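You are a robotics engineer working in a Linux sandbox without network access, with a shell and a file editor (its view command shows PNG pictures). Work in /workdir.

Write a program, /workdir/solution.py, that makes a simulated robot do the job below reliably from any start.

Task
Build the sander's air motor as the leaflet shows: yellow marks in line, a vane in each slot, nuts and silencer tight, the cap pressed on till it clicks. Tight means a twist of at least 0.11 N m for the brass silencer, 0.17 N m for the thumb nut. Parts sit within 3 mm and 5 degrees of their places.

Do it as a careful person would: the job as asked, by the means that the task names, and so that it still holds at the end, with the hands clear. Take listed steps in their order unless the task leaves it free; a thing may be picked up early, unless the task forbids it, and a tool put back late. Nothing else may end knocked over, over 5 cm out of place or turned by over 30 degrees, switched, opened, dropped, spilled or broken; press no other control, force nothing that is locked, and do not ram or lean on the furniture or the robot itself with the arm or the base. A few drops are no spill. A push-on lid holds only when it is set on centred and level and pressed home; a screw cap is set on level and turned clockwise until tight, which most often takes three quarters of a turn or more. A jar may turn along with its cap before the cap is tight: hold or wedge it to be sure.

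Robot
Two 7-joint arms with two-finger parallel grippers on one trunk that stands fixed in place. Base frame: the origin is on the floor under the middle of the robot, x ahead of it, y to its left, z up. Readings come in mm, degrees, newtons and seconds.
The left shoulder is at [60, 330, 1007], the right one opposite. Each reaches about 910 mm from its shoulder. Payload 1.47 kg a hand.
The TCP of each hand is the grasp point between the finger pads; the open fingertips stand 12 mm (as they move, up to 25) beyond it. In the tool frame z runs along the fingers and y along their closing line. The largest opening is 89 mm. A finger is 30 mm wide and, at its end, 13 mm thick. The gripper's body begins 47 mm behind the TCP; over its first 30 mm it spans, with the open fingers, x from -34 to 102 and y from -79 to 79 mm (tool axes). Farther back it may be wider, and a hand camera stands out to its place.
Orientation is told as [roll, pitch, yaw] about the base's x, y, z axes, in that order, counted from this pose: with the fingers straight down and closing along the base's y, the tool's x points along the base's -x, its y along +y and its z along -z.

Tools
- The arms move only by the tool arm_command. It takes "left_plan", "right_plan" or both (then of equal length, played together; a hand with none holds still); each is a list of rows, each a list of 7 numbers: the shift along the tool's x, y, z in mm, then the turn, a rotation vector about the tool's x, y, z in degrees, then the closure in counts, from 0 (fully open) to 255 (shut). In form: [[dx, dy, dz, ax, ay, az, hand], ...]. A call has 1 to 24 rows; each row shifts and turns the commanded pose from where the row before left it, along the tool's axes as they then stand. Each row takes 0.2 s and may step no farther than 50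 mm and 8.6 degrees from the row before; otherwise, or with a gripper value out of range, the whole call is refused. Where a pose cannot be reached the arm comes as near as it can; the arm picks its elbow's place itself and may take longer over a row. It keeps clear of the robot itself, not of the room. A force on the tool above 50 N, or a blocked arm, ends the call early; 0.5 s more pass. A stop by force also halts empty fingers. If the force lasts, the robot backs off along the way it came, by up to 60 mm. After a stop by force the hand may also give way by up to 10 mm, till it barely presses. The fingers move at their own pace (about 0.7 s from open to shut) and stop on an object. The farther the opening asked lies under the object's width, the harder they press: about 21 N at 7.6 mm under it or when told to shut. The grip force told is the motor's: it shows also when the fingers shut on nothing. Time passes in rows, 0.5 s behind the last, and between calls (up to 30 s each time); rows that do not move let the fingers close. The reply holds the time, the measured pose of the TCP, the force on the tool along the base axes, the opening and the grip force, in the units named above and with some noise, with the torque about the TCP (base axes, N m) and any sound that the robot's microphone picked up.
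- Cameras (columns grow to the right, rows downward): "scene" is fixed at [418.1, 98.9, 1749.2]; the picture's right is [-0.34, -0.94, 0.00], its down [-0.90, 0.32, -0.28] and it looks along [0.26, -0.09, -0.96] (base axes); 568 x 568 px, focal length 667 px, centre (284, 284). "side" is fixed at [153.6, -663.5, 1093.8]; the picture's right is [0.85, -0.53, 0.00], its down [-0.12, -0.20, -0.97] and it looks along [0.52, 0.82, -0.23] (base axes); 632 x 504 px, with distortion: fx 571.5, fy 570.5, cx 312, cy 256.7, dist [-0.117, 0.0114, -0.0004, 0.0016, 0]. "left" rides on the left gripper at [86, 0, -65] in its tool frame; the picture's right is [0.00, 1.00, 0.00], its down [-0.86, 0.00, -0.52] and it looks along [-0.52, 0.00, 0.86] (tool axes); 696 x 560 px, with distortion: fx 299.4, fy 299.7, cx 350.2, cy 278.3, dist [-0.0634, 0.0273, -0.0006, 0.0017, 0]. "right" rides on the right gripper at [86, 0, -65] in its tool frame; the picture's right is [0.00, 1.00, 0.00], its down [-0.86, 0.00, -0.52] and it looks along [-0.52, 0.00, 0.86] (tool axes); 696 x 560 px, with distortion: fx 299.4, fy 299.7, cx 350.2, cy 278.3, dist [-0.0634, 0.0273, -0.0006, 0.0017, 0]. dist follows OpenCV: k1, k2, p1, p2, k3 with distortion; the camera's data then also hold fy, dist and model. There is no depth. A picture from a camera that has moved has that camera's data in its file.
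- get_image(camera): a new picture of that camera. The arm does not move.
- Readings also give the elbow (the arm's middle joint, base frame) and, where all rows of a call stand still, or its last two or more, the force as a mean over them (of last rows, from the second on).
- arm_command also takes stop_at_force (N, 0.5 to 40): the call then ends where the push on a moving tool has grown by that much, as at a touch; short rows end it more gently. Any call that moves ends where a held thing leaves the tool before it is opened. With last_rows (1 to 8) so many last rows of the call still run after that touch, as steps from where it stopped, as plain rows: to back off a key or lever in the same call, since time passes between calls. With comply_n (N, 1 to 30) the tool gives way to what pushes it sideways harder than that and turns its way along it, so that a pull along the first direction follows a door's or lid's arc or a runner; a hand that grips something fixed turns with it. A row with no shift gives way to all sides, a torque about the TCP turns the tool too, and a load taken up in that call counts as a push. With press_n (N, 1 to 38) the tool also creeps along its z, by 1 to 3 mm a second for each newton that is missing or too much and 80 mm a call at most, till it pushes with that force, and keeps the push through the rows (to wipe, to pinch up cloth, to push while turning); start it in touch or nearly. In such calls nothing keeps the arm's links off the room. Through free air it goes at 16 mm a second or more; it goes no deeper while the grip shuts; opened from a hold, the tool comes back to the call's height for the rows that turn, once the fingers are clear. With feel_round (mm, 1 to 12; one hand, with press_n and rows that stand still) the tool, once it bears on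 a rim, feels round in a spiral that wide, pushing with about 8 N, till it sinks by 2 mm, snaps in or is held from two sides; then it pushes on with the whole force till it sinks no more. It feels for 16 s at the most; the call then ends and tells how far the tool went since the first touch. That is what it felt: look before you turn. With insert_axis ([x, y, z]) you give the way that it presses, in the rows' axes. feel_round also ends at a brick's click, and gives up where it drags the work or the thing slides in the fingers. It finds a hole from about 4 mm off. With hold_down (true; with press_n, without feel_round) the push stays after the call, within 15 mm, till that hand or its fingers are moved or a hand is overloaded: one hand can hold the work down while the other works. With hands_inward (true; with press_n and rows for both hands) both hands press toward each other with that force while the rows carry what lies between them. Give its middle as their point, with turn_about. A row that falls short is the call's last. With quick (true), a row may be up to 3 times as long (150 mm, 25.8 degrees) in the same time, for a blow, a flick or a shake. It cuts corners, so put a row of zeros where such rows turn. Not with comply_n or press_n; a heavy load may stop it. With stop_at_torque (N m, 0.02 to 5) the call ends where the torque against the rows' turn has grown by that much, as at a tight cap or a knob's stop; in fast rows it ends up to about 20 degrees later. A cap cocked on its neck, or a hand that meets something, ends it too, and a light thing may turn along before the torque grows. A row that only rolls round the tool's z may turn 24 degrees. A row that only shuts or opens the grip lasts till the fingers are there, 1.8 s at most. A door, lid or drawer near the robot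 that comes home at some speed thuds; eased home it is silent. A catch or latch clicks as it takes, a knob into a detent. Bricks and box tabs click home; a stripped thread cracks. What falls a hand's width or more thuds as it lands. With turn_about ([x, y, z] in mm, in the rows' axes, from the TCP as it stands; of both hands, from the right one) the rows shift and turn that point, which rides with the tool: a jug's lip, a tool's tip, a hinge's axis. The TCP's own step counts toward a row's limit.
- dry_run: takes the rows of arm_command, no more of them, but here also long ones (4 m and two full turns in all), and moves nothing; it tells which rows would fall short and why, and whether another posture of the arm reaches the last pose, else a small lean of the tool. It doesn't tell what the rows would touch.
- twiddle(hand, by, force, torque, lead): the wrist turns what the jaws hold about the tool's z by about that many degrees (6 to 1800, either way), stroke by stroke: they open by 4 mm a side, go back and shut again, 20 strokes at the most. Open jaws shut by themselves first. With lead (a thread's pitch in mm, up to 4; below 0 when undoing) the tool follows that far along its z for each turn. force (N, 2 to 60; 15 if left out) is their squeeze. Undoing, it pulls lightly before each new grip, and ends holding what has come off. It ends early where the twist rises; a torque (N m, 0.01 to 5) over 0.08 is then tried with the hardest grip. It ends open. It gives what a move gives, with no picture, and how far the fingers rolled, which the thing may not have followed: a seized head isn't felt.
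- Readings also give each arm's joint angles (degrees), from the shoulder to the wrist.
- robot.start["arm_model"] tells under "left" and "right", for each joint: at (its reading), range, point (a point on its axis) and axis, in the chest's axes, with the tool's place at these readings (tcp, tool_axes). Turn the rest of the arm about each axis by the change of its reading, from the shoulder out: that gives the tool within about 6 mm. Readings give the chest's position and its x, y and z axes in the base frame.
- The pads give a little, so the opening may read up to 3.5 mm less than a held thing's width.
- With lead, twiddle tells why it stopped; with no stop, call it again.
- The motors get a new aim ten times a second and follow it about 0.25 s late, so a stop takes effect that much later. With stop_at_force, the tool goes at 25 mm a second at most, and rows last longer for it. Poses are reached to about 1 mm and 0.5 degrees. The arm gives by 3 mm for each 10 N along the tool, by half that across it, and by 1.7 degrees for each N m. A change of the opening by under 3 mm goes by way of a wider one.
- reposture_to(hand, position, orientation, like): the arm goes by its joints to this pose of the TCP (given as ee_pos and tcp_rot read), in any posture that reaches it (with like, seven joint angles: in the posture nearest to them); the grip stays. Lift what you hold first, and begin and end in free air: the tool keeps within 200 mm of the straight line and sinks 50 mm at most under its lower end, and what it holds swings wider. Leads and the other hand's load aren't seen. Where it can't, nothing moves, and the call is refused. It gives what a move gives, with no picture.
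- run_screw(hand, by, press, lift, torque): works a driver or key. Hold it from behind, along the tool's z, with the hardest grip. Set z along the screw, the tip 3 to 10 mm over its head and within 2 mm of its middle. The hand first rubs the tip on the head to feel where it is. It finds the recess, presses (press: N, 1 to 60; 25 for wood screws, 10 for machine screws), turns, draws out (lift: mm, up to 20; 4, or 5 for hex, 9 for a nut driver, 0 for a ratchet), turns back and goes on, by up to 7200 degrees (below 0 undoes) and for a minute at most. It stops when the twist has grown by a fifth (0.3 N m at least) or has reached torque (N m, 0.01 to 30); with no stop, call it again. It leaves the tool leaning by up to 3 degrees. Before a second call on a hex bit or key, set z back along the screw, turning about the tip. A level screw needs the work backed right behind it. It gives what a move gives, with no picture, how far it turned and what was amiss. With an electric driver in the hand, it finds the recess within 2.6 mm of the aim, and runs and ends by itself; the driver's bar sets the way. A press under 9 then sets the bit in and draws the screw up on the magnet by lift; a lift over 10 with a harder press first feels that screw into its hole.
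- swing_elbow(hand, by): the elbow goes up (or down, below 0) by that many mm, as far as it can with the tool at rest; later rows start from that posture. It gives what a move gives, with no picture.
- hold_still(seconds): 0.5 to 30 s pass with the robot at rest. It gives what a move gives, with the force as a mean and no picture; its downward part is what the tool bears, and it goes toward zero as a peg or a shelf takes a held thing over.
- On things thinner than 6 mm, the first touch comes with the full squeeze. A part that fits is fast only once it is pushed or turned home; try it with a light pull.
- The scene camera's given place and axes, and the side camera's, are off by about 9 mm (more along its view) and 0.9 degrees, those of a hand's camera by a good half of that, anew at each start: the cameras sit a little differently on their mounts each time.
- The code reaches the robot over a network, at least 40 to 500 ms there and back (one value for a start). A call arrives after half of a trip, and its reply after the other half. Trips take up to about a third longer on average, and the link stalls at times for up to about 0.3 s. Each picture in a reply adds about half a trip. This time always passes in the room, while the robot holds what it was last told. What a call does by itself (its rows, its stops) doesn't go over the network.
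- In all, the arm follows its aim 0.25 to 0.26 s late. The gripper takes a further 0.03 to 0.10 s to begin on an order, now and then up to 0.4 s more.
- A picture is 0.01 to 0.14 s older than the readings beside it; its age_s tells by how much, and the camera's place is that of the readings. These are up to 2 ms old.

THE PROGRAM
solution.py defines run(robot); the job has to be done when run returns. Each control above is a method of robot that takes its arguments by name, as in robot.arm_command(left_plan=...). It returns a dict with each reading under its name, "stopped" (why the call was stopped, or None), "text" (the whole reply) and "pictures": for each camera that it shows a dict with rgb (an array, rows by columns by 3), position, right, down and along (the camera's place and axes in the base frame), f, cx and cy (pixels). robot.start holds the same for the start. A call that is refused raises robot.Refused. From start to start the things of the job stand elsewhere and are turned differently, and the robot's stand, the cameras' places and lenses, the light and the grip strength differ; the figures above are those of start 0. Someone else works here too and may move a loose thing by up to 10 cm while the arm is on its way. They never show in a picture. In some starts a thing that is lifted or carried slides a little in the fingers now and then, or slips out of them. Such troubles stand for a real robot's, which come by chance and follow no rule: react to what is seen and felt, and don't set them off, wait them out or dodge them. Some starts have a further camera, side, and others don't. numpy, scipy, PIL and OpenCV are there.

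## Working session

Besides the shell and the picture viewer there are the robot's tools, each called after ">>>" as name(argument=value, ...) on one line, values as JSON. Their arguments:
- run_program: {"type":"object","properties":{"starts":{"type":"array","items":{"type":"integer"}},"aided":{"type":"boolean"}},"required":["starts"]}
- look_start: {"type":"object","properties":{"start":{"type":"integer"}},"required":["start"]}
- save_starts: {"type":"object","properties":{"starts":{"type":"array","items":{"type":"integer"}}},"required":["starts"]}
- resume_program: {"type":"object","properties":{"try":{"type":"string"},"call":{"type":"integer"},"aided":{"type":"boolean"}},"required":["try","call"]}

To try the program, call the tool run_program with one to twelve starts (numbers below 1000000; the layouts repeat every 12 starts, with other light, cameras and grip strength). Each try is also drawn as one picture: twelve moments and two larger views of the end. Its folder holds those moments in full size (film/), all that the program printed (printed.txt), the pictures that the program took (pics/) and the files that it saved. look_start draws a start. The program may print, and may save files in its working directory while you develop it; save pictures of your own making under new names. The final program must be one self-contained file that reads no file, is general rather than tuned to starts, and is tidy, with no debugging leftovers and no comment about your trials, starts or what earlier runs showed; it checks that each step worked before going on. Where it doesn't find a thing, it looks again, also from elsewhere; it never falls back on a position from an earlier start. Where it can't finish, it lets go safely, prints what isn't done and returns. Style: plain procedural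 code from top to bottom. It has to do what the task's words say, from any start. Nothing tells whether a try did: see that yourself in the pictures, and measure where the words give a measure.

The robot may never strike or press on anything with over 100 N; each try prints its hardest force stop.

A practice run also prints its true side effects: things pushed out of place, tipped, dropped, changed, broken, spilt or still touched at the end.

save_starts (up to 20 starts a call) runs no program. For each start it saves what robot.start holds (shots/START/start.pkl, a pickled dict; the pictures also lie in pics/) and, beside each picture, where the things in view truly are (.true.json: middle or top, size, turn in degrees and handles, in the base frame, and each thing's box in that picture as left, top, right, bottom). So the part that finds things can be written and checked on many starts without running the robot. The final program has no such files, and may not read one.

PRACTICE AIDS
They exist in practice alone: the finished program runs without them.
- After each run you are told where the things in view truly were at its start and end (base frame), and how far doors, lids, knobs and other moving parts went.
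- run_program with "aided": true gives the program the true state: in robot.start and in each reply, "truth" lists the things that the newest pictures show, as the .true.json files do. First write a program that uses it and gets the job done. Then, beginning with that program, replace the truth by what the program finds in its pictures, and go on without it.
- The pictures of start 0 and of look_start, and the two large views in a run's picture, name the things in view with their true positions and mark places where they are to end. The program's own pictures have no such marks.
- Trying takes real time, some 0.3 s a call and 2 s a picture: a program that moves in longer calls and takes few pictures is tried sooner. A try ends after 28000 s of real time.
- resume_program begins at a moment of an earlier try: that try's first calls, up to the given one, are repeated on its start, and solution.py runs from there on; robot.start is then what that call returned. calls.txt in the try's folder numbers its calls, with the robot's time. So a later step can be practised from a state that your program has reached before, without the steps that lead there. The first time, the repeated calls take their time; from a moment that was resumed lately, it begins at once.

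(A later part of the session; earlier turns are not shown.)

```bash
cd /workdir && wc -l src/*.py && ls dev runs | head -120
```

```text
   90 src/a_head.py
  163 src/b_spot.py
  288 src/c_fit.py
  121 src/c_stray.py
  319 src/d_move.py
  344 src/e_grasp.py
  266 src/f_handle.py
  215 src/g_steps.py
 1806 total
dev:
Hleft.pkl
Hright.pkl
build.sh
e1.py
e2.py
e3.py
e4.py
e5.py
ed.py
fallen.py
fit0.py
fix0.pkl
fix1.pkl
full.py
lib0.py
mk.sh
mont.py
off.py
ortho.py
p1.py
t1.py
t2.py
t3.py
t4.py
t5.py
t6.py
t7.py
tr.py
vis.py
wrap.py

runs:
002_start3
003_start0
004_start0
005_start0
006_start0
007_start0
008_start0
009_start0
010_start0
011_start0
012_start0
013_start0
014_start0
015_start0
016_start0
017_start0
018_start0
019_start0
020_start1
020_start2
021_start3
021_start4
021_start5
021_start6
021_start7
021_start8
022_start10
022_start11
022_start14
022_start17
022_start5
022_start6
022_start7
022_start9
023_start0
023_start10
023_start3
023_start7
```

```bash
cd /workdir && cat src/a_head.py src/b_spot.py
```

```text
"""Builds the sander's air motor: bearing, rotor, cylinder, five vanes, end plate,
bearing, two thumb nuts, dust cap and silencer, in the leaflet's order.

Lengths are in mm, angles in degrees, forces in N. A pose is a 4 x 4 matrix. A part's
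own frame has its origin in the middle of its foot and z up.
"""
import cv2
import numpy as np
from scipy.spatial.transform import Rotation

HANDS = ("left", "right")
OTHER = {"left": "right", "right": "left"}
SIDE = {"left": 1, "right": -1}

# The housing's frame lies in its top face, on the motor's axis; the yellow mark is at -x.
BENCH_Z = 740.0
HOUSING_HEIGHT = 38.0
STUD_Y = (45.0, -45.0)
STUD_TOP = 51.0
PORT_Y = -93.8
ROTOR_Z, PLATE_Z, NUT_Z, CAP_Z, SILENCER_Z = -21.8, 32.0, 42.0, 42.0, -7.0  # the feet of seated parts
NUT_PITCH, SILENCER_PITCH = 1.0, 1.34
THREAD_START = 6.3  # how high over its seat a nut or the silencer rests before it is turned
NUT_TORQUE, SILENCER_TORQUE = 0.24, 0.17  # N m, with a margin over the 0.17 and 0.11 that count as tight
VANE_PITCH = 38.3
ATTEMPTS = 8  # at each step
SEEN = 0.42  # the share of a part's edges that must show where it is believed to be

# What the program knows about the robot and the room; filled in as it goes.
state = {}


class Trouble(Exception):
    """A step cannot be done."""


class Mishap(Trouble):
    """An attempt at a step went wrong; another one may work."""


# ---------------------------------------------------------------- poses

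def pose(place=(0, 0, 0), turn=(0, 0, 0)):
    """The pose with this origin and this rotation vector."""
    result = np.eye(4)
    result[:3, :3] = Rotation.from_rotvec(turn, degrees=True).as_matrix()
    result[:3, 3] = place
    return result


def upright(place, yaw=0.0):
    return pose(place, (0, 0, yaw))


def raised(frame, height):
    return pose((0, 0, height)) @ frame


def inverse(frame):
    return np.linalg.inv(frame)


def carry(frame, points):
    """Points of a frame, told in the frame that it stands in."""
    return np.asarray(points, float) @ frame[:3, :3].T + frame[:3, 3]


def turn_of(frame):
    return Rotation.from_matrix(frame[:3, :3]).as_rotvec(degrees=True)


def yaw_of(frame):
    return np.degrees(np.arctan2(frame[1, 0] - frame[0, 1], frame[0, 0] + frame[1, 1]))


def tilt_of(frame):
    return np.degrees(np.arccos(np.clip(frame[..., 2, 2], -1, 1)))


def gap(a, b):
    """The distance between two poses, seen from above."""
    return np.linalg.norm(a[..., :2, 3] - b[..., :2, 3], axis=-1)


def wrap(angle, period=360.0):
    return (angle + period / 2) % period - period / 2


FINGERS_DOWN = pose(turn=(0, 180, 0))


# ---------------------------------------------------------------- pictures

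def camera_pose(picture):
    result = np.eye(4)
    result[:3] = np.transpose([picture[key] for key in ("right", "down", "along", "position")])
    result[:3, :3] = Rotation.from_matrix(result[:3, :3]).as_matrix()
    return result


def pixels(view, points):
    """Where points of the base frame lie in a view."""
    local = (points - view["eye"][:3, 3]) @ view["eye"][:3, :3]
    depth = np.maximum(local[..., 2], 1.0)
    x, y = np.clip(local[..., 0] / depth, -2, 2), np.clip(local[..., 1] / depth, -2, 2)
    k1, k2, p1, p2, k3 = view.get("dist", np.zeros(5))
    r = x * x + y * y
    scale = 1 + r * (k1 + r * (k2 + r * k3))
    u = x * scale + 2 * p1 * x * y + p2 * (r + 2 * x * x)
    v = y * scale + 2 * p2 * x * y + p1 * (r + 2 * y * y)
    return np.stack([view["f"] * u + view["cx"], view.get("fy", view["f"]) * v + view["cy"]], -1)


def colours(view, places, method=cv2.INTER_LINEAR):
    """A view's colours at a two-dimensional array of pixel places."""
    return cv2.remap(view["image"], places.astype(np.float32), None, method)


def from_above(view, xs, ys, z):
    """The level plane at height z as a view shows it; rows run along x, columns along y."""
    x, y = np.meshgrid(xs, ys, indexing="ij")
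    return colours(view, pixels(view, np.stack([x, y, np.full_like(x, z)], -1)))


def white_balance(view):
    """Channel gains that give the bench mat, which fills most of a view, its true green."""
    found = from_above(view, np.arange(500, 850, 5.0), np.arange(-350, 350, 5.0), BENCH_Z).reshape(-1, 3)
    found = found[found.sum(1) > 120]
    return (np.array([102, 120, 106.5]) / np.median(found, 0)).astype(np.float32)


def ramp(value, zero, one):
    return np.clip((value - zero) / (one - zero), 0, 1)


def materials(image):
    """How much each pixel looks like each material, from 0 to 1."""
    level = np.log(np.maximum(image, 0) + 6)
    red, blue = level[..., 0] - level[..., 1], level[..., 2] - level[..., 1]
    light = level.mean(-1) - np.log(115.0)
    seen = ramp(light, -2.4, -1.8)
    grey = ramp(np.hypot(red, blue + 0.01), 0.14, 0.07)
    return {
        "mat": ramp(np.hypot(red + 0.16, blue + 0.11), 0.14, 0.07) * ramp(light, -1.2, -0.8),
        "grey": grey * ramp(light, -0.9, -0.5),
        "steel": ramp(np.hypot(red, blue), 0.13, 0.07) * ramp(light, -1.7, -1.3),
        "white": grey * ramp(light, -0.2, 0.1),
        "dark": ramp(light, -0.15, -0.5) * ramp(np.hypot(red, blue), 0.5, 0.3) * ramp(light, -2.9, -2.7),
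        "red": ramp(red, 0.5, 0.75) * ramp(blue, -0.45, -0.3) * seen,
        "reddish": ramp(red, 0.02, 0.2) * ramp(red + 0.8 * blue, -0.02, 0.1) * seen,
        "brown": (ramp(red, 0.05, 0.2) * ramp(blue + 0.2 * red, 0, -0.08) * ramp(blue + 1.2 * red, -0.25, -0.12)
                  * ramp(light, -1.5, -1.1)),
        "brass": ramp(blue, -0.25, -0.45) * ramp(red, 0.7, 0.5) * ramp(red, -0.05, 0.05) * seen,
        "blue": ramp(blue, 0.2, 0.4) * seen,
    }


# ---------------------------------------------------------------- finding things by colour

def circle(radius, centre=(0, 0), count=24):
    angle = np.arange(count) * 2 * np.pi / count
    return np.stack([np.cos(angle), np.sin(angle)], 1) * radius + centre


def disc(radius, centre=(0, 0)):
    return np.vstack([circle(radius, centre, 12), circle(radius / 2, centre, 6)])


def box(half_x, half_y, centre=(0, 0), count=10):
    s = np.linspace(-1, 1, count)
    one = np.ones(count)
    sides = [(s, one), (s, -one), (one, s), (-one, s)]
    return np.vstack([np.stack(side, 1) for side in sides]) * (half_x, half_y) + centre


def flange(grow=0.0):
    """Points and outward normals round the outline of the cylinder and the end plate."""
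    slope = np.degrees(np.arcsin((29.35 - 9.85) / 45))
    points, normals = [], []
    for angle, share in [(7, 0), (19, 0), (45, 1), (75, 1)] + [(slope, s) for s in np.arange(0.08, 1, 0.14)]:
        normal = np.array([np.cos(np.radians(angle)), np.sin(np.radians(angle))])
        point = normal * (29.35 - 19.5 * share + grow) + (0, 45 * share)
        for mirror in ((1, 1), (-1, 1), (1, -1), (-1, -1)):
            points.append(point * mirror)
            normals.append(normal * mirror)
    return np.array(points), np.array(normals)


def pattern(kind):
    """A thing seen from above: its height, its period in yaw and its patches of material."""
    if kind == "bearing":
        return 10, 0, [("reddish", circle(11)), ("mat", circle(22)), ("not red", disc(4))]
    if kind == "cap":
        return 13, 0, [("red", disc(19)), ("mat", circle(29))]
    if kind == "nut":
        return 15, 0, [("brass", disc(9)[:12]), ("mat", circle(19))]
    if kind == "cylinder":
        return 32, 360, [("blue", flange(-3)[0]), ("not blue", flange(7)[0]),
                         ("marked", disc(2, (-25.5, 0)))]
    if kind == "plate":
        return 10, 180, [("grey", flange(-3)[0]), ("mat", flange(6)[0])]
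    if kind == "housing":
        return HOUSING_HEIGHT, 360, [("dark", box(29, 81, (0, -26))), ("not dark", box(42, 96, (0, -26))),
                                     ("marked", disc(2, (-32, 0)))]
    if kind == "vane block":
        return 20, 180, [("white", box(19, 95, count=20)), ("mat", box(31, 107, count=20))]
    return 32, 360, [("grey", box(27, 55)), ("not white", box(40, 68)), ("brass", disc(7, (0, -34)))]


def spot(view, kind, near=None, within=600.0, count=1):
    """The best matches for a thing in a view, as (score, pose), the best one first."""
    height, period, patches = pattern(kind)
    step, rim = 1.5, 90
    low, high = np.array([440.0, -480.0]), np.array([1000.0, 480.0])
    if near is not None:
        low, high = near[:2, 3] - within, near[:2, 3] + within
    xs, ys = (np.arange(a - rim * step, b + rim * step, step) for a, b in zip(low, high))
    maps = materials(from_above(view, xs, ys, state["bench"] + height))
    maps["marked"] = 0.3 + 0.7 * maps["brass"]
    layers = [1 - maps[name[4:]] if name.startswith("not ") else maps[name] for name, _ in patches]
    layers = [cv2.GaussianBlur(layer, (0, 0), 0.7).ravel() for layer in layers]

    def best_of(rows, columns, yaws):
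        scores = np.ones((len(rows), len(yaws)))
        for index, yaw in enumerate(yaws):
            live = np.arange(len(rows))
            for layer, (_, points) in zip(layers, patches):
                cells = np.rint(points @ upright((0, 0, 0), yaw)[:2, :2].T / step).astype(int)
                places = (rows * len(ys) + columns)[live, None] + cells @ (len(ys), 1)
                scores[live, index] *= layer[places].mean(1)
                live = live[scores[live, index] > 0.25]
        return scores.max(1), yaws[scores.argmax(1)]

    stride = 3 if period else 1
    rows, columns = (a.ravel() for a in np.mgrid[rim:len(xs) - rim:stride, rim:len(ys) - rim:stride])
    promise = cv2.blur(layers[0].reshape(len(xs), -1), (25, 25))[rows, columns] + 1e-6
    keep = promise >= min(0.05, promise.max())
    rows, columns = rows[keep], columns[keep]
    scores, yaws = best_of(rows, columns, np.arange(0, max(period, 1), 7.5))
    scores[scores <= 0.25] = 0
    found = []
    for _ in range(count):
        at = scores.argmax()
        near_rows, near_columns = (a.ravel() for a in np.mgrid[-4:5, -4:5])
        near_rows = np.clip(near_rows + rows[at], rim, len(xs) - rim - 1)
        near_columns = np.clip(near_columns + columns[at], rim, len(ys) - rim - 1)
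        fine, fine_yaws = best_of(near_rows, near_columns, yaws[at] + np.arange(-9, 10, 1.5) * (period > 0))
        top = fine >= 0.97 * fine.max()
        place = (xs[near_rows[top]].mean(), ys[near_columns[top]].mean(), state["bench"])
        found.append((fine.max() * (scores[at] > 0), upright(place, wrap(fine_yaws[top].mean(), period or 1))))
        scores[np.hypot(rows - rows[at], columns - columns[at]) * step < 24] = 0
    return sorted(found, key=lambda match: -match[0])
```

```bash
cd /workdir && cat src/c_fit.py src/c_stray.py
```

```text
# ---------------------------------------------------------------- measuring things by their edges

# An edge sample is a row of twelve numbers: its place, its direction, the way out of the
# thing, and the colour weights that are higher inside than outside (zeros: any contrast).
DARK, BRIGHT, ANY = (-0.33, -0.33, -0.33), (0.33, 0.33, 0.33), (0, 0, 0)
RED, NOT_RED, BRASS = (1, -0.7, -0.3), (-1, 0.7, 0.3), (0.9, 0.1, -1)
BLUE, NOT_GREEN = (-0.4, -0.6, 1), (1.2, -1.4, 0.5)


def samples(places, along, out, colour):
    return np.hstack([np.broadcast_to(part, np.shape(places)) for part in (places, along, out, colour)])


def rim(points, normals, z, colour, eye=None, low=None):
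    """A level edge. With an eye, the side facing it is left out or, with low, drawn at that height."""
    edges = samples(np.c_[points, np.full(len(points), z)], np.c_[normals[:, ::-1] * (-1, 1), 0 * points[:, 0]],
                    np.c_[normals, 0 * points[:, 0]], colour)
    if eye is None:
        return edges
    facing = ((eye[:2] - points) * normals).sum(1) > 0
    if low is None:
        return edges[~facing]
    edges[facing, 2] = low
    return edges


def ring(radius, z, colour, centre=(0, 0), count=32, eye=None, low=None):
    return rim(circle(radius, centre, count), circle(1, count=count), z, colour, eye, low)


def oblong(half, z, colour, centre=(0, 0), corner=0.0, counts=(4, 4), eye=None, low=None):
    points, normals = [], []
    for axis in (0, 1):
        for sign in (1, -1):
            normal = sign * np.eye(2)[axis]
            for s in np.linspace(-1, 1, counts[axis]):
                points.append(normal * half + abs(normal[::-1]) * s * (half[1 - axis] - corner) + centre)
                normals.append(normal)
    return rim(np.array(points), np.array(normals), z, colour, eye, low)


def flanks(bottom, top, colour, eye, count=7):
    """The two outlines of a cone between two (radius, height) pairs."""
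    slope = (top[0] - bottom[0]) / (top[1] - bottom[1])
    cosine = (bottom[0] + slope * (eye[2] - bottom[1])) / np.linalg.norm(eye[:2])
    edges = [np.zeros((0, 12))]
    for sign in (1, -1) if abs(cosine) < 0.55 else ():
        angle = np.arctan2(eye[1], eye[0]) + sign * np.arccos(cosine)
        out = np.array([np.cos(angle), np.sin(angle), 0])
        a, b = (out * radius + (0, 0, z) for radius, z in (bottom, top))
        edges.append(samples(np.linspace(a, b, count), (b - a) / np.linalg.norm(b - a), out, colour))
    return np.vstack(edges)


def moved(frame, edges):
    turn = frame[:3, :3].T
    return np.hstack([carry(frame, edges[:, :3]), edges[:, 3:6] @ turn, edges[:, 6:9] @ turn, edges[:, 9:]])


def sight_at(edges, eye, z):
    """Where the lines of sight to edge samples cross the height z."""
    share = (z - edges[:, 2:3]) / (eye[2] - edges[:, 2:3])
    return edges[:, :2] + (eye[:2] - edges[:, :2]) * share


def prism(points, low, high, taper=1.0):
    return np.vstack([np.c_[points, np.full(len(points), low)], np.c_[points * taper, np.full(len(points), high)]])


# Each part as convex pieces.
SOLIDS = {
    "bearing": [prism(circle(16), 0, 10)],
    "rotor": [prism(circle(4.6), 0.5, 11), prism(circle(6), 11, 67), prism(circle(19.9), 22, 53.3)],
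    "cylinder": [prism(flange()[0], 0, 32)],
    "vane": [prism(box(5.9, 1.7, count=2), 0, 31.2)],
    "plate": [prism(flange()[0], 0, 10), prism(circle(19.5), 10, 15)],
    "nut": [prism(circle(7.9), 0.3, 7), prism(circle(12.2), 7.5, 17.5)],
    "cap": [np.vstack([prism(circle(22.4), 0.5, 12), prism(circle(20.5), 0.5, 14)])],
    "silencer": [prism(circle(5), 0, 7), prism(circle(11.4), 7.3, 17.7), prism(circle(9.8), 18, 41.5, 0.65)],
}
EDGE_COLOUR = {"bearing": NOT_GREEN, "rotor": NOT_GREEN, "cylinder": BLUE, "vane": RED, "plate": NOT_GREEN,
               "nut": BRASS, "cap": RED, "silencer": BRASS}

# The holes that tell a part's foot from its top: radius and height.
FOOT_HOLES = {"nut": (3.9, 0), "cap": (19.4, 0.2), "plate": (7.8, 0)}
TOP_HOLES = {"nut": (3.65, 18), "plate": (16.7, 14)}


def silhouette(kind, eye):
    """The edges of a part that show from an eye on any side of it, both in the part's frame."""
    axes = Rotation.align_vectors([np.vstack(SOLIDS[kind]).mean(0) - eye], [(0, 0, 1)])[0].as_matrix()

    def flat(points):
        local = (points - eye) @ axes
        return (200 * local[:, :2] / local[:, 2:]).astype(np.float32)

    hulls = [piece[cv2.convexHull(flat(piece), returnPoints=False)[:, 0]] for piece in SOLIDS[kind]]
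    parts = []
    for hull in hulls:
        sides = np.roll(hull, -1, 0) - hull
        lengths = np.linalg.norm(sides, axis=1)
        ends = np.cumsum(lengths)
        marks = np.arange(0.7, ends[-1], max(1.6, ends[-1] / 60))
        side = np.searchsorted(ends, marks)
        along = sides[side] / lengths[side, None]
        places = hull[side] + along * (marks - ends[side] + lengths[side])[:, None]
        out = np.cross(along, places - eye)
        out *= (np.sign((out * (places - hull.mean(0))).sum(1)) / np.linalg.norm(out, axis=1))[:, None]
        shown = [all(cv2.pointPolygonTest(flat(other), point.tolist(), True) < -0.5 for other in hulls if other is not hull)
                 for point in flat(places)]
        parts.append(samples(places, along, out, EDGE_COLOUR[kind])[shown])
    holes = FOOT_HOLES if axes[2, 2] > 0 else TOP_HOLES
    if kind in holes and abs(axes[2, 2]) > 0.35:
        parts.append(ring(*holes[kind], DARK, count=40, eye=eye))
    if kind == "cylinder":
        parts.append(ring(24.1, 32, DARK, (2.7, 0)))
    return np.vstack(parts)


def outline(kind, eye):
    """The edges of a thing that show from an eye, both in the thing's frame."""
    if kind.startswith("fallen "):
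        parts = [silhouette(kind.split()[1], eye)]
    elif kind == "housing":
        base = [oblong((49.35, 107.2), -28.0, BRIGHT, (0, -26), 8, (20, 10), eye, -29.9)]
        base += [ring(2.0, -23.9, DARK, (x, y - 26), 8) for x in (-40.9, 40.9) for y in (-99, 99)]
        base = np.vstack(base)
        base = base[(abs(sight_at(base, eye, 0) - (0, -26)) > (35.5, 87.5)).any(1)]
        parts = [base, oblong((33.8, 85.8), -0.7, DARK, (0, -26), 12, (24, 12), eye),
                 ring(6.2, -0.5, DARK, (0, PORT_Y), 12),
                 oblong((2.2, 4.2), 0, BRASS, (-32, 0), 1, (4, 2), eye)]
    elif kind == "bearing":
        parts = [ring(13.05, 9.9, RED, count=40), ring(9.05, 9.9, NOT_RED)]
    elif kind in ("rotor", "slots"):
        slot = oblong((6.3, 2.3), 53.3, DARK, (13.65, 0), 1.3, (2, 5))[2:]
        slots = np.vstack([moved(upright((0, 0, 0), 72 * k), slot) for k in range(5)])
        shaft = [np.linalg.norm(sight_at(slots, eye, z), axis=1) for z in (57, 62, 68)]
        parts = [slots[np.min(shaft, 0) > 7]]
        if kind == "rotor":
            parts += [ring(19.95, 53.2, ANY, eye=eye, low=22.3), flanks((19.95, 26), (19.95, 50), ANY, eye)]
        else:
            parts.append(ring(19.95, 53.2, BRIGHT, count=40)[np.arange(40) % 8 > 0])
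    elif kind == "cylinder":
        parts = [rim(*flange(), 31.8, BLUE, eye, 1.0), ring(24.1, 31.9, DARK, (2.7, 0)),
                 oblong((2.9, 4.05), 32.1, BRASS, (-25.3, 0), 1, (3, 3), eye)]
        parts += [ring(4.2, 31.9, DARK, (0, y), 12) for y in STUD_Y]
    elif kind == "plate":
        parts = [rim(*flange(), 10.0, ANY, eye, 0.8), ring(16.7, 14.0, DARK, count=24, eye=eye)]
        parts += [ring(3.2, 10.0, DARK, (0, y), 12) for y in STUD_Y]
    elif kind == "nut":
        parts = [ring(12.0, 17.5, BRASS, eye=eye, low=7.0), ring(3.65, 18.0, DARK, count=12),
                 flanks((12.2, 8), (12.2, 16), BRASS, eye, 5)]
    elif kind == "cap":
        parts = [ring(22.3, 12.8, RED, count=48, eye=eye, low=1.2), flanks((22.4, 2), (22.4, 11), RED, eye, 4)]
    elif kind == "silencer":
        foot = ring(11.1, 7.5, BRASS, count=24)
        parts = [ring(6.5, 40.6, BRASS, count=20, eye=eye), flanks((8.7, 27), (6.7, 39), BRASS, eye),
                 foot[((eye - foot[:, :3]) * foot[:, 6:9]).sum(1) > 0], flanks((11.3, 9), (11.3, 16), BRASS, eye, 4)]
    else:
        corners = np.array([(5.8, 1.6), (-5.8, 1.6), (-5.8, -1.6), (5.8, -1.6)])
        across = np.array([eye[1], -eye[0]]) / np.linalg.norm(eye[:2])
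        parts = [oblong((5.8, 1.6), 31.2, RED, (0, 0), 0.7, (2, 6), eye)]
        for sign in (1, -1):
            corner = corners[(corners @ across * sign).argmax()]
            parts.append(samples(np.linspace([*corner, 14], [*corner, 29], 8), (0, 0, 1), [*across * sign, 0], RED))
    return np.vstack(parts)


def fingertip(opening):
    """How far the fingertips stand beyond the TCP."""
    return np.interp(opening, (0, 8, 19, 33, 47, 61, 75, 89), (24.5, 24.7, 25.3, 24.8, 23.4, 21.0, 17.0, 12.4))


def in_sight(view, points):
    """Which points lie in a view's picture and are not hidden by that hand."""
    places = pixels(view, points)
    shown = ((places > 5) & (places < np.array(view["image"].shape[1::-1]) - 6)).all(1)
    if "tool" in view:
        to_tool = inverse(view["tool"])
        eye, local = carry(to_tool, view["eye"][:3, 3]), carry(to_tool, points)
        x, y, z = np.moveaxis(eye + (local - eye) * np.linspace(0.3, 1, 30)[:, None, None], -1, 0)
        fingers = (abs(x) < 16) & (abs(abs(y) - view["opening"] / 2 - 9) < 10) & (z < fingertip(view["opening"]) + 1)
        shown &= ~(fingers | (abs(x) < 36) & (z < -45)).any(0)
    return shown


def seen_edges(view, kind, frame):
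    """A thing's visible edges in its own frame, with their places and outward normals in the picture."""
    edges = outline(kind, carry(inverse(frame), view["eye"][:3, 3]))
    edges = edges[in_sight(view, carry(frame, edges[:, :3]))]
    at = moved(frame, edges)
    places = pixels(view, at[:, :3])
    normals = (pixels(view, at[:, :3] + 0.05 * at[:, 3:6]) - places)[:, ::-1] * (1, -1)
    normals *= np.sign((normals * (pixels(view, at[:, :3] + 0.05 * at[:, 6:9]) - places)).sum(1))[:, None]
    return edges, places, normals / (np.linalg.norm(normals, axis=1)[:, None] + 1e-12)


def contrast(inside, outside, weights):
    """The step in colour across edge samples, as a share of the brightness there."""
    step = inside - outside
    size = np.where(weights.any(-1), (step * weights).sum(-1), 0.45 * np.linalg.norm(step, axis=-1))
    return size / (np.maximum(inside, outside).mean(-1) + 40)


def search(view, kind, frame, guesses):
    """Of several poses near a frame, the one whose edges show best."""
    edges, _, normals = seen_edges(view, kind, frame)
    if len(edges) < 8:
        return frame
    soft = dict(view, image=cv2.GaussianBlur(view["image"], (0, 0), 1.0))
    guesses = np.array(guesses)
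    places = pixels(view, edges[:, :3] @ guesses[:, :3, :3].transpose(0, 2, 1) + guesses[:, None, :3, 3])
    steps = contrast(colours(soft, places - 1.8 * normals), colours(soft, places + 1.8 * normals), edges[:, 9:])
    return guesses[np.tanh(steps / 0.15).sum(1).argmax()]


def match_edges(view, kind, frame, reach):
    """For each visible edge sample, the best edge within reach pixels across it."""
    edges, places, normals = seen_edges(view, kind, frame)
    if not len(edges):
        return edges[:, :3], places, normals, np.zeros(0, bool)
    offsets = np.arange(-reach - 1, reach + 1.01, 0.25)
    line = places[:, None] + offsets[:, None] * normals[:, None]
    sideways = (normals[:, ::-1] * (1, -1))[:, None]
    profile = sum(colours(view, line + s * sideways, cv2.INTER_CUBIC) for s in (-1, 0, 1)) / 3
    level = profile.mean((1, 2))[:, None] + 40
    steps = profile[:, :-6] - profile[:, 6:]
    weights = edges[:, None, 9:]
    steps = np.where(weights.any(-1), (steps * weights).sum(-1), 0.45 * np.linalg.norm(steps, axis=-1)) / level
    offsets = offsets[3:-3]
    best = np.clip((steps * np.exp(-0.5 * (offsets / reach) ** 2)).argmax(1), 1, len(offsets) - 2)
    every = np.arange(len(best))
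    for _ in range(4):
        best = np.clip(best + np.argmax([steps[every, best + k] for k in (-1, 0, 1)], 0) - 1, 1, len(offsets) - 2)
    before, peak, after = (steps[every, best + k] for k in (-1, 0, 1))
    shift = offsets[best] + 0.25 * np.clip((before - after) / (2 * (before - 2 * peak + after) - 1e-9), -1, 1)
    return edges[:, :3], places + normals * shift[:, None], normals, (peak >= np.maximum(before, after)) & (peak > 0.02)


def misfit(view, frame, matches):
    points, places, normals, good = matches
    return ((pixels(view, carry(frame, points)) - places) * normals).sum(1)[good]


def robust_step(errors_at, values, spread, scale):
    """One outlier-proof Gauss-Newton step; the values are held toward zero by their spread."""
    errors = errors_at(values)
    slopes = np.transpose([(errors_at(values + 1e-3 * unit) - errors) * 1e3 for unit in np.eye(len(values))])
    pull = 1 / np.asarray(spread, float) ** 2
    step = np.zeros(len(values))
    for _ in range(8):
        weighted = slopes.T / (1 + ((errors + slopes @ step) / scale) ** 2)
        step = -np.linalg.solve(weighted @ slopes + np.diag(pull), weighted @ errors + pull * values)
    return values + step


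def fit(views, kind, frame, spread, about=None, reaches=(5, 3, 2, 1.5)):
    """Refines a thing's pose on its edges. Spread tells how far it may shift along and turn about
    the axes of `about`. Gives the pose and, for each edge sample, whether it was found there."""
    about = frame if about is None else about
    rest = inverse(about) @ frame
    values = np.zeros(6)

    def placed(v):
        return about @ pose(v[:3], v[3:]) @ rest

    def errors(v):
        return np.concatenate([misfit(view, placed(v), found) for view, found in zip(views, matches)])

    for reach in reaches:
        matches = [match_edges(view, kind, placed(values), reach) for view in views]
        found = np.concatenate([match[3] for match in matches])
        if found.sum() < 8:
            return frame, np.zeros(1, bool)
        values = robust_step(errors, values, spread, max(0.4, reach / 4))
    found[np.flatnonzero(found)] = abs(errors(values)) < (0.8 if len(views) == 1 else 1.2)
    return placed(values), found


def shifts(frame, reach, step, yaws=(0,)):
    """Poses round a frame in the level plane."""
    spun = [frame @ upright((0, 0, 0), yaw) for yaw in yaws]
    grid = np.arange(-reach, reach + step / 2, step)
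    guesses = np.repeat(np.array(spun)[None], len(grid) ** 2, 0)
    guesses[..., :2, 3] += np.array([(x, y) for x in grid for y in grid])[:, None]
    return guesses.reshape(-1, 4, 4)



# ---------------------------------------------------------------- parts that have fallen

# The materials that a part shows, and the things that show the same ones.
STEEL = ("bearing", "rotor", "plate", "housing", "vane block", "rotor block")
LOOKS = {
    "bearing": (("reddish", "steel"), STEEL + ("cap", "vane")), "rotor": (("steel",), STEEL), "plate": (("steel",), STEEL),
    "cylinder": (("blue",), ()), "vane": (("brown",), ("vane", "silencer")), "cap": (("red",), ("bearing", "vane")),
    "nut": (("brass",), ("nut", "silencer", "vane")), "silencer": (("brass",), ("nut", "vane")),
}

# The ways a part may lie, as turns from upright.
RESTS = {
    "bearing": [(0, 0, 0), (0, 90, 0)], "rotor": [(0, 90, 0)], "cylinder": [(0, 0, 0)],
    "vane": [(0, 0, 0), (90, 0, 0), (0, 90, 0)], "plate": [(0, 0, 0), (180, 0, 0)],
    "nut": [(0, 0, 0), (0, 54, 0), (0, 90, 0), (0, 180, 0)], "cap": [(0, 0, 0), (0, 90, 0), (0, 180, 0)],
    "silencer": [(0, 0, 0), (0, 101, 0)],
}
MIDDLE = {"bearing": 5, "rotor": 36.5, "cylinder": 16, "vane": 15.6, "plate": 6, "nut": 11, "cap": 7, "silencer": 22}
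FIXTURES = {
    "housing": [prism(box(34, 86, (0, -26), 2), -28, 0), prism(box(49.5, 107.5, (0, -26), 2), -38, -27)]
               + [prism(circle(3, (0, y), 8), 0, STUD_TOP) for y in STUD_Y],
    "vane block": [prism(box(24, 100, count=2), 0, 20)], "rotor block": [prism(box(32, 60, count=2), 0, 32)],
}
MARKS = {"housing": [prism(box(3, 4.5, (-32, 0), 2), -28, 0)], "cylinder": [prism(box(4, 4.5, (-26, 0), 2), 0, 32)]}


def kind_of(name):
    return name.rstrip(" 12345")


def middle_of(kind, frame):
    return carry(frame, (0, 0, MIDDLE[kind]))


def lowest(kind, frame):
    return carry(frame, np.vstack(SOLIDS[kind]))[:, 2].min()


def floor_at(place):
    """The height of whatever is known to lie at a spot of the bench."""
    heights = [state["bench"]]
    for name, frame in state["things"].items():
        for piece in {**SOLIDS, **FIXTURES}[kind_of(name)]:
            points = carry(frame, piece).astype(np.float32)
            if cv2.pointPolygonTest(cv2.convexHull(points[:, :2].copy()), place[:2].tolist(), False) > 0:
                heights.append(points[:, 2].max())
    return float(max(heights))


def cover(view, grid, pieces, frame):
    """The cells of a grid on the bench that convex pieces hide in a view."""
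    xs, ys = grid
    mask = np.zeros((len(xs), len(ys)), np.uint8)
    for piece in pieces:
        cells = (sight_at(carry(frame, piece), view["eye"][:3, 3], state["bench"]) - (xs[0], ys[0])) / (xs[1] - xs[0])
        cv2.fillConvexPoly(mask, cv2.convexHull(np.rint(cells[:, ::-1].clip(-9999, 9999)).astype(np.int32)), 1)
    return mask


def grown(mask, cells):
    return cv2.dilate(mask, cv2.getStructuringElement(cv2.MORPH_ELLIPSE, (2 * int(cells) + 1,) * 2))


def patches(view, kind, centre, half, step):
    """The patches of a part's colour on the bench that no known thing accounts for, as
    (place, mask), and the grid of those masks."""
    grid = [np.arange(c - h, c + h, step) for c, h in zip(centre, half)]
    maps = materials(from_above(view, *grid, state["bench"]))
    shown, alike = LOOKS[kind]
    mask = (np.max([maps[material] for material in shown], 0) > 0.5).astype(np.uint8)
    known, explained = np.zeros_like(mask), np.zeros_like(mask)
    for name, frame in state["things"].items():
        area = cover(view, grid, {**SOLIDS, **FIXTURES}[kind_of(name)], frame)
        known |= area
        explained |= area if kind_of(name) in alike else cover(view, grid, MARKS.get(name, []), frame)
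    mask = cv2.morphologyEx(mask & (1 - grown(explained, 2.4)), cv2.MORPH_CLOSE, np.ones((3, 3), np.uint8))
    usual = np.prod(np.sort(np.ptp(np.vstack(SOLIDS[kind]), axis=0))[:2])
    found = []
    for contour in cv2.findContours(mask, cv2.RETR_EXTERNAL, cv2.CHAIN_APPROX_NONE)[0]:
        patch = cv2.fillPoly(np.zeros_like(mask), [contour], 1)
        if not 0.3 * usual < np.count_nonzero(patch) * step ** 2 < 3000 + 6 * usual:
            continue
        border = grown(patch, 12 / step) > grown(patch, 4 / step)
        if np.maximum(maps["mat"], known)[border].mean() > 0.45:
            rows, columns = np.nonzero(patch)
            found.append((np.array([grid[0][rows].mean(), grid[1][columns].mean(), state["bench"]]), patch))
    return sorted(found, key=lambda item: np.linalg.norm(item[0][:2] - centre)), grid


def make_out(views, kind, near):
    """The pose of a part that lies anyhow near a place, from views of it; None where they show none."""
    sightings, matrix, vector = [], np.zeros((3, 3)), np.zeros(3)
    for view in views:
        found, grid = patches(view, kind, near[:2], (110, 110), 0.7)
        if found:
            ray = found[0][0] - view["eye"][:3, 3]
            across = np.eye(3) - np.outer(ray, ray) / (ray @ ray)
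            matrix, vector = matrix + across, vector + across @ found[0][0]
            sightings.append((view, grid, found[0][1]))
    if len(sightings) < 2:
        return None

    def overlap(frame):
        pairs = [(cover(view, grid, SOLIDS[kind], frame), patch) for view, grid, patch in sightings]
        return np.mean([(a & b).sum() / (a | b).sum() for a, b in pairs])

    centre, fits = np.linalg.solve(matrix, vector), []
    for rest in RESTS[kind]:
        lying = pose(turn=rest) @ pose((0, 0, -MIDDLE[kind]))
        z = floor_at(centre) - lowest(kind, lying)
        resting = (*np.linalg.solve(matrix[:2, :2], vector[:2] - matrix[:2, 2] * z), z)
        for place, spread, trust in ((resting, (5, 5, 0.1, 0.1, 0.1, 8), 1), (centre, (5, 5, 5, 5, 5, 8), 0.75)):
            best = max(range(0, 360, 10), key=lambda yaw: overlap(upright(place, yaw) @ lying))
            for yaw in (best, best + 180):
                frame, found = fit(views, "fallen " + kind, upright(place, yaw) @ lying, spread, pose(place), (8, 5, 3, 2, 1.5))
                fits.append((trust * (found.sum() - 0.4 * len(found)) * overlap(frame), found.mean(), frame))
                print(f"    {kind} {rest} {trust} score {fits[-1][0]:.0f} iou {overlap(frame):.2f} share {found.mean():.2f} of {len(found)} tilt {tilt_of(frame):.0f} low {lowest(kind, frame):.1f}")  # dbg
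    _, share, frame = max(fits, key=lambda item: item[0])
    return frame if share > SEEN else None
```

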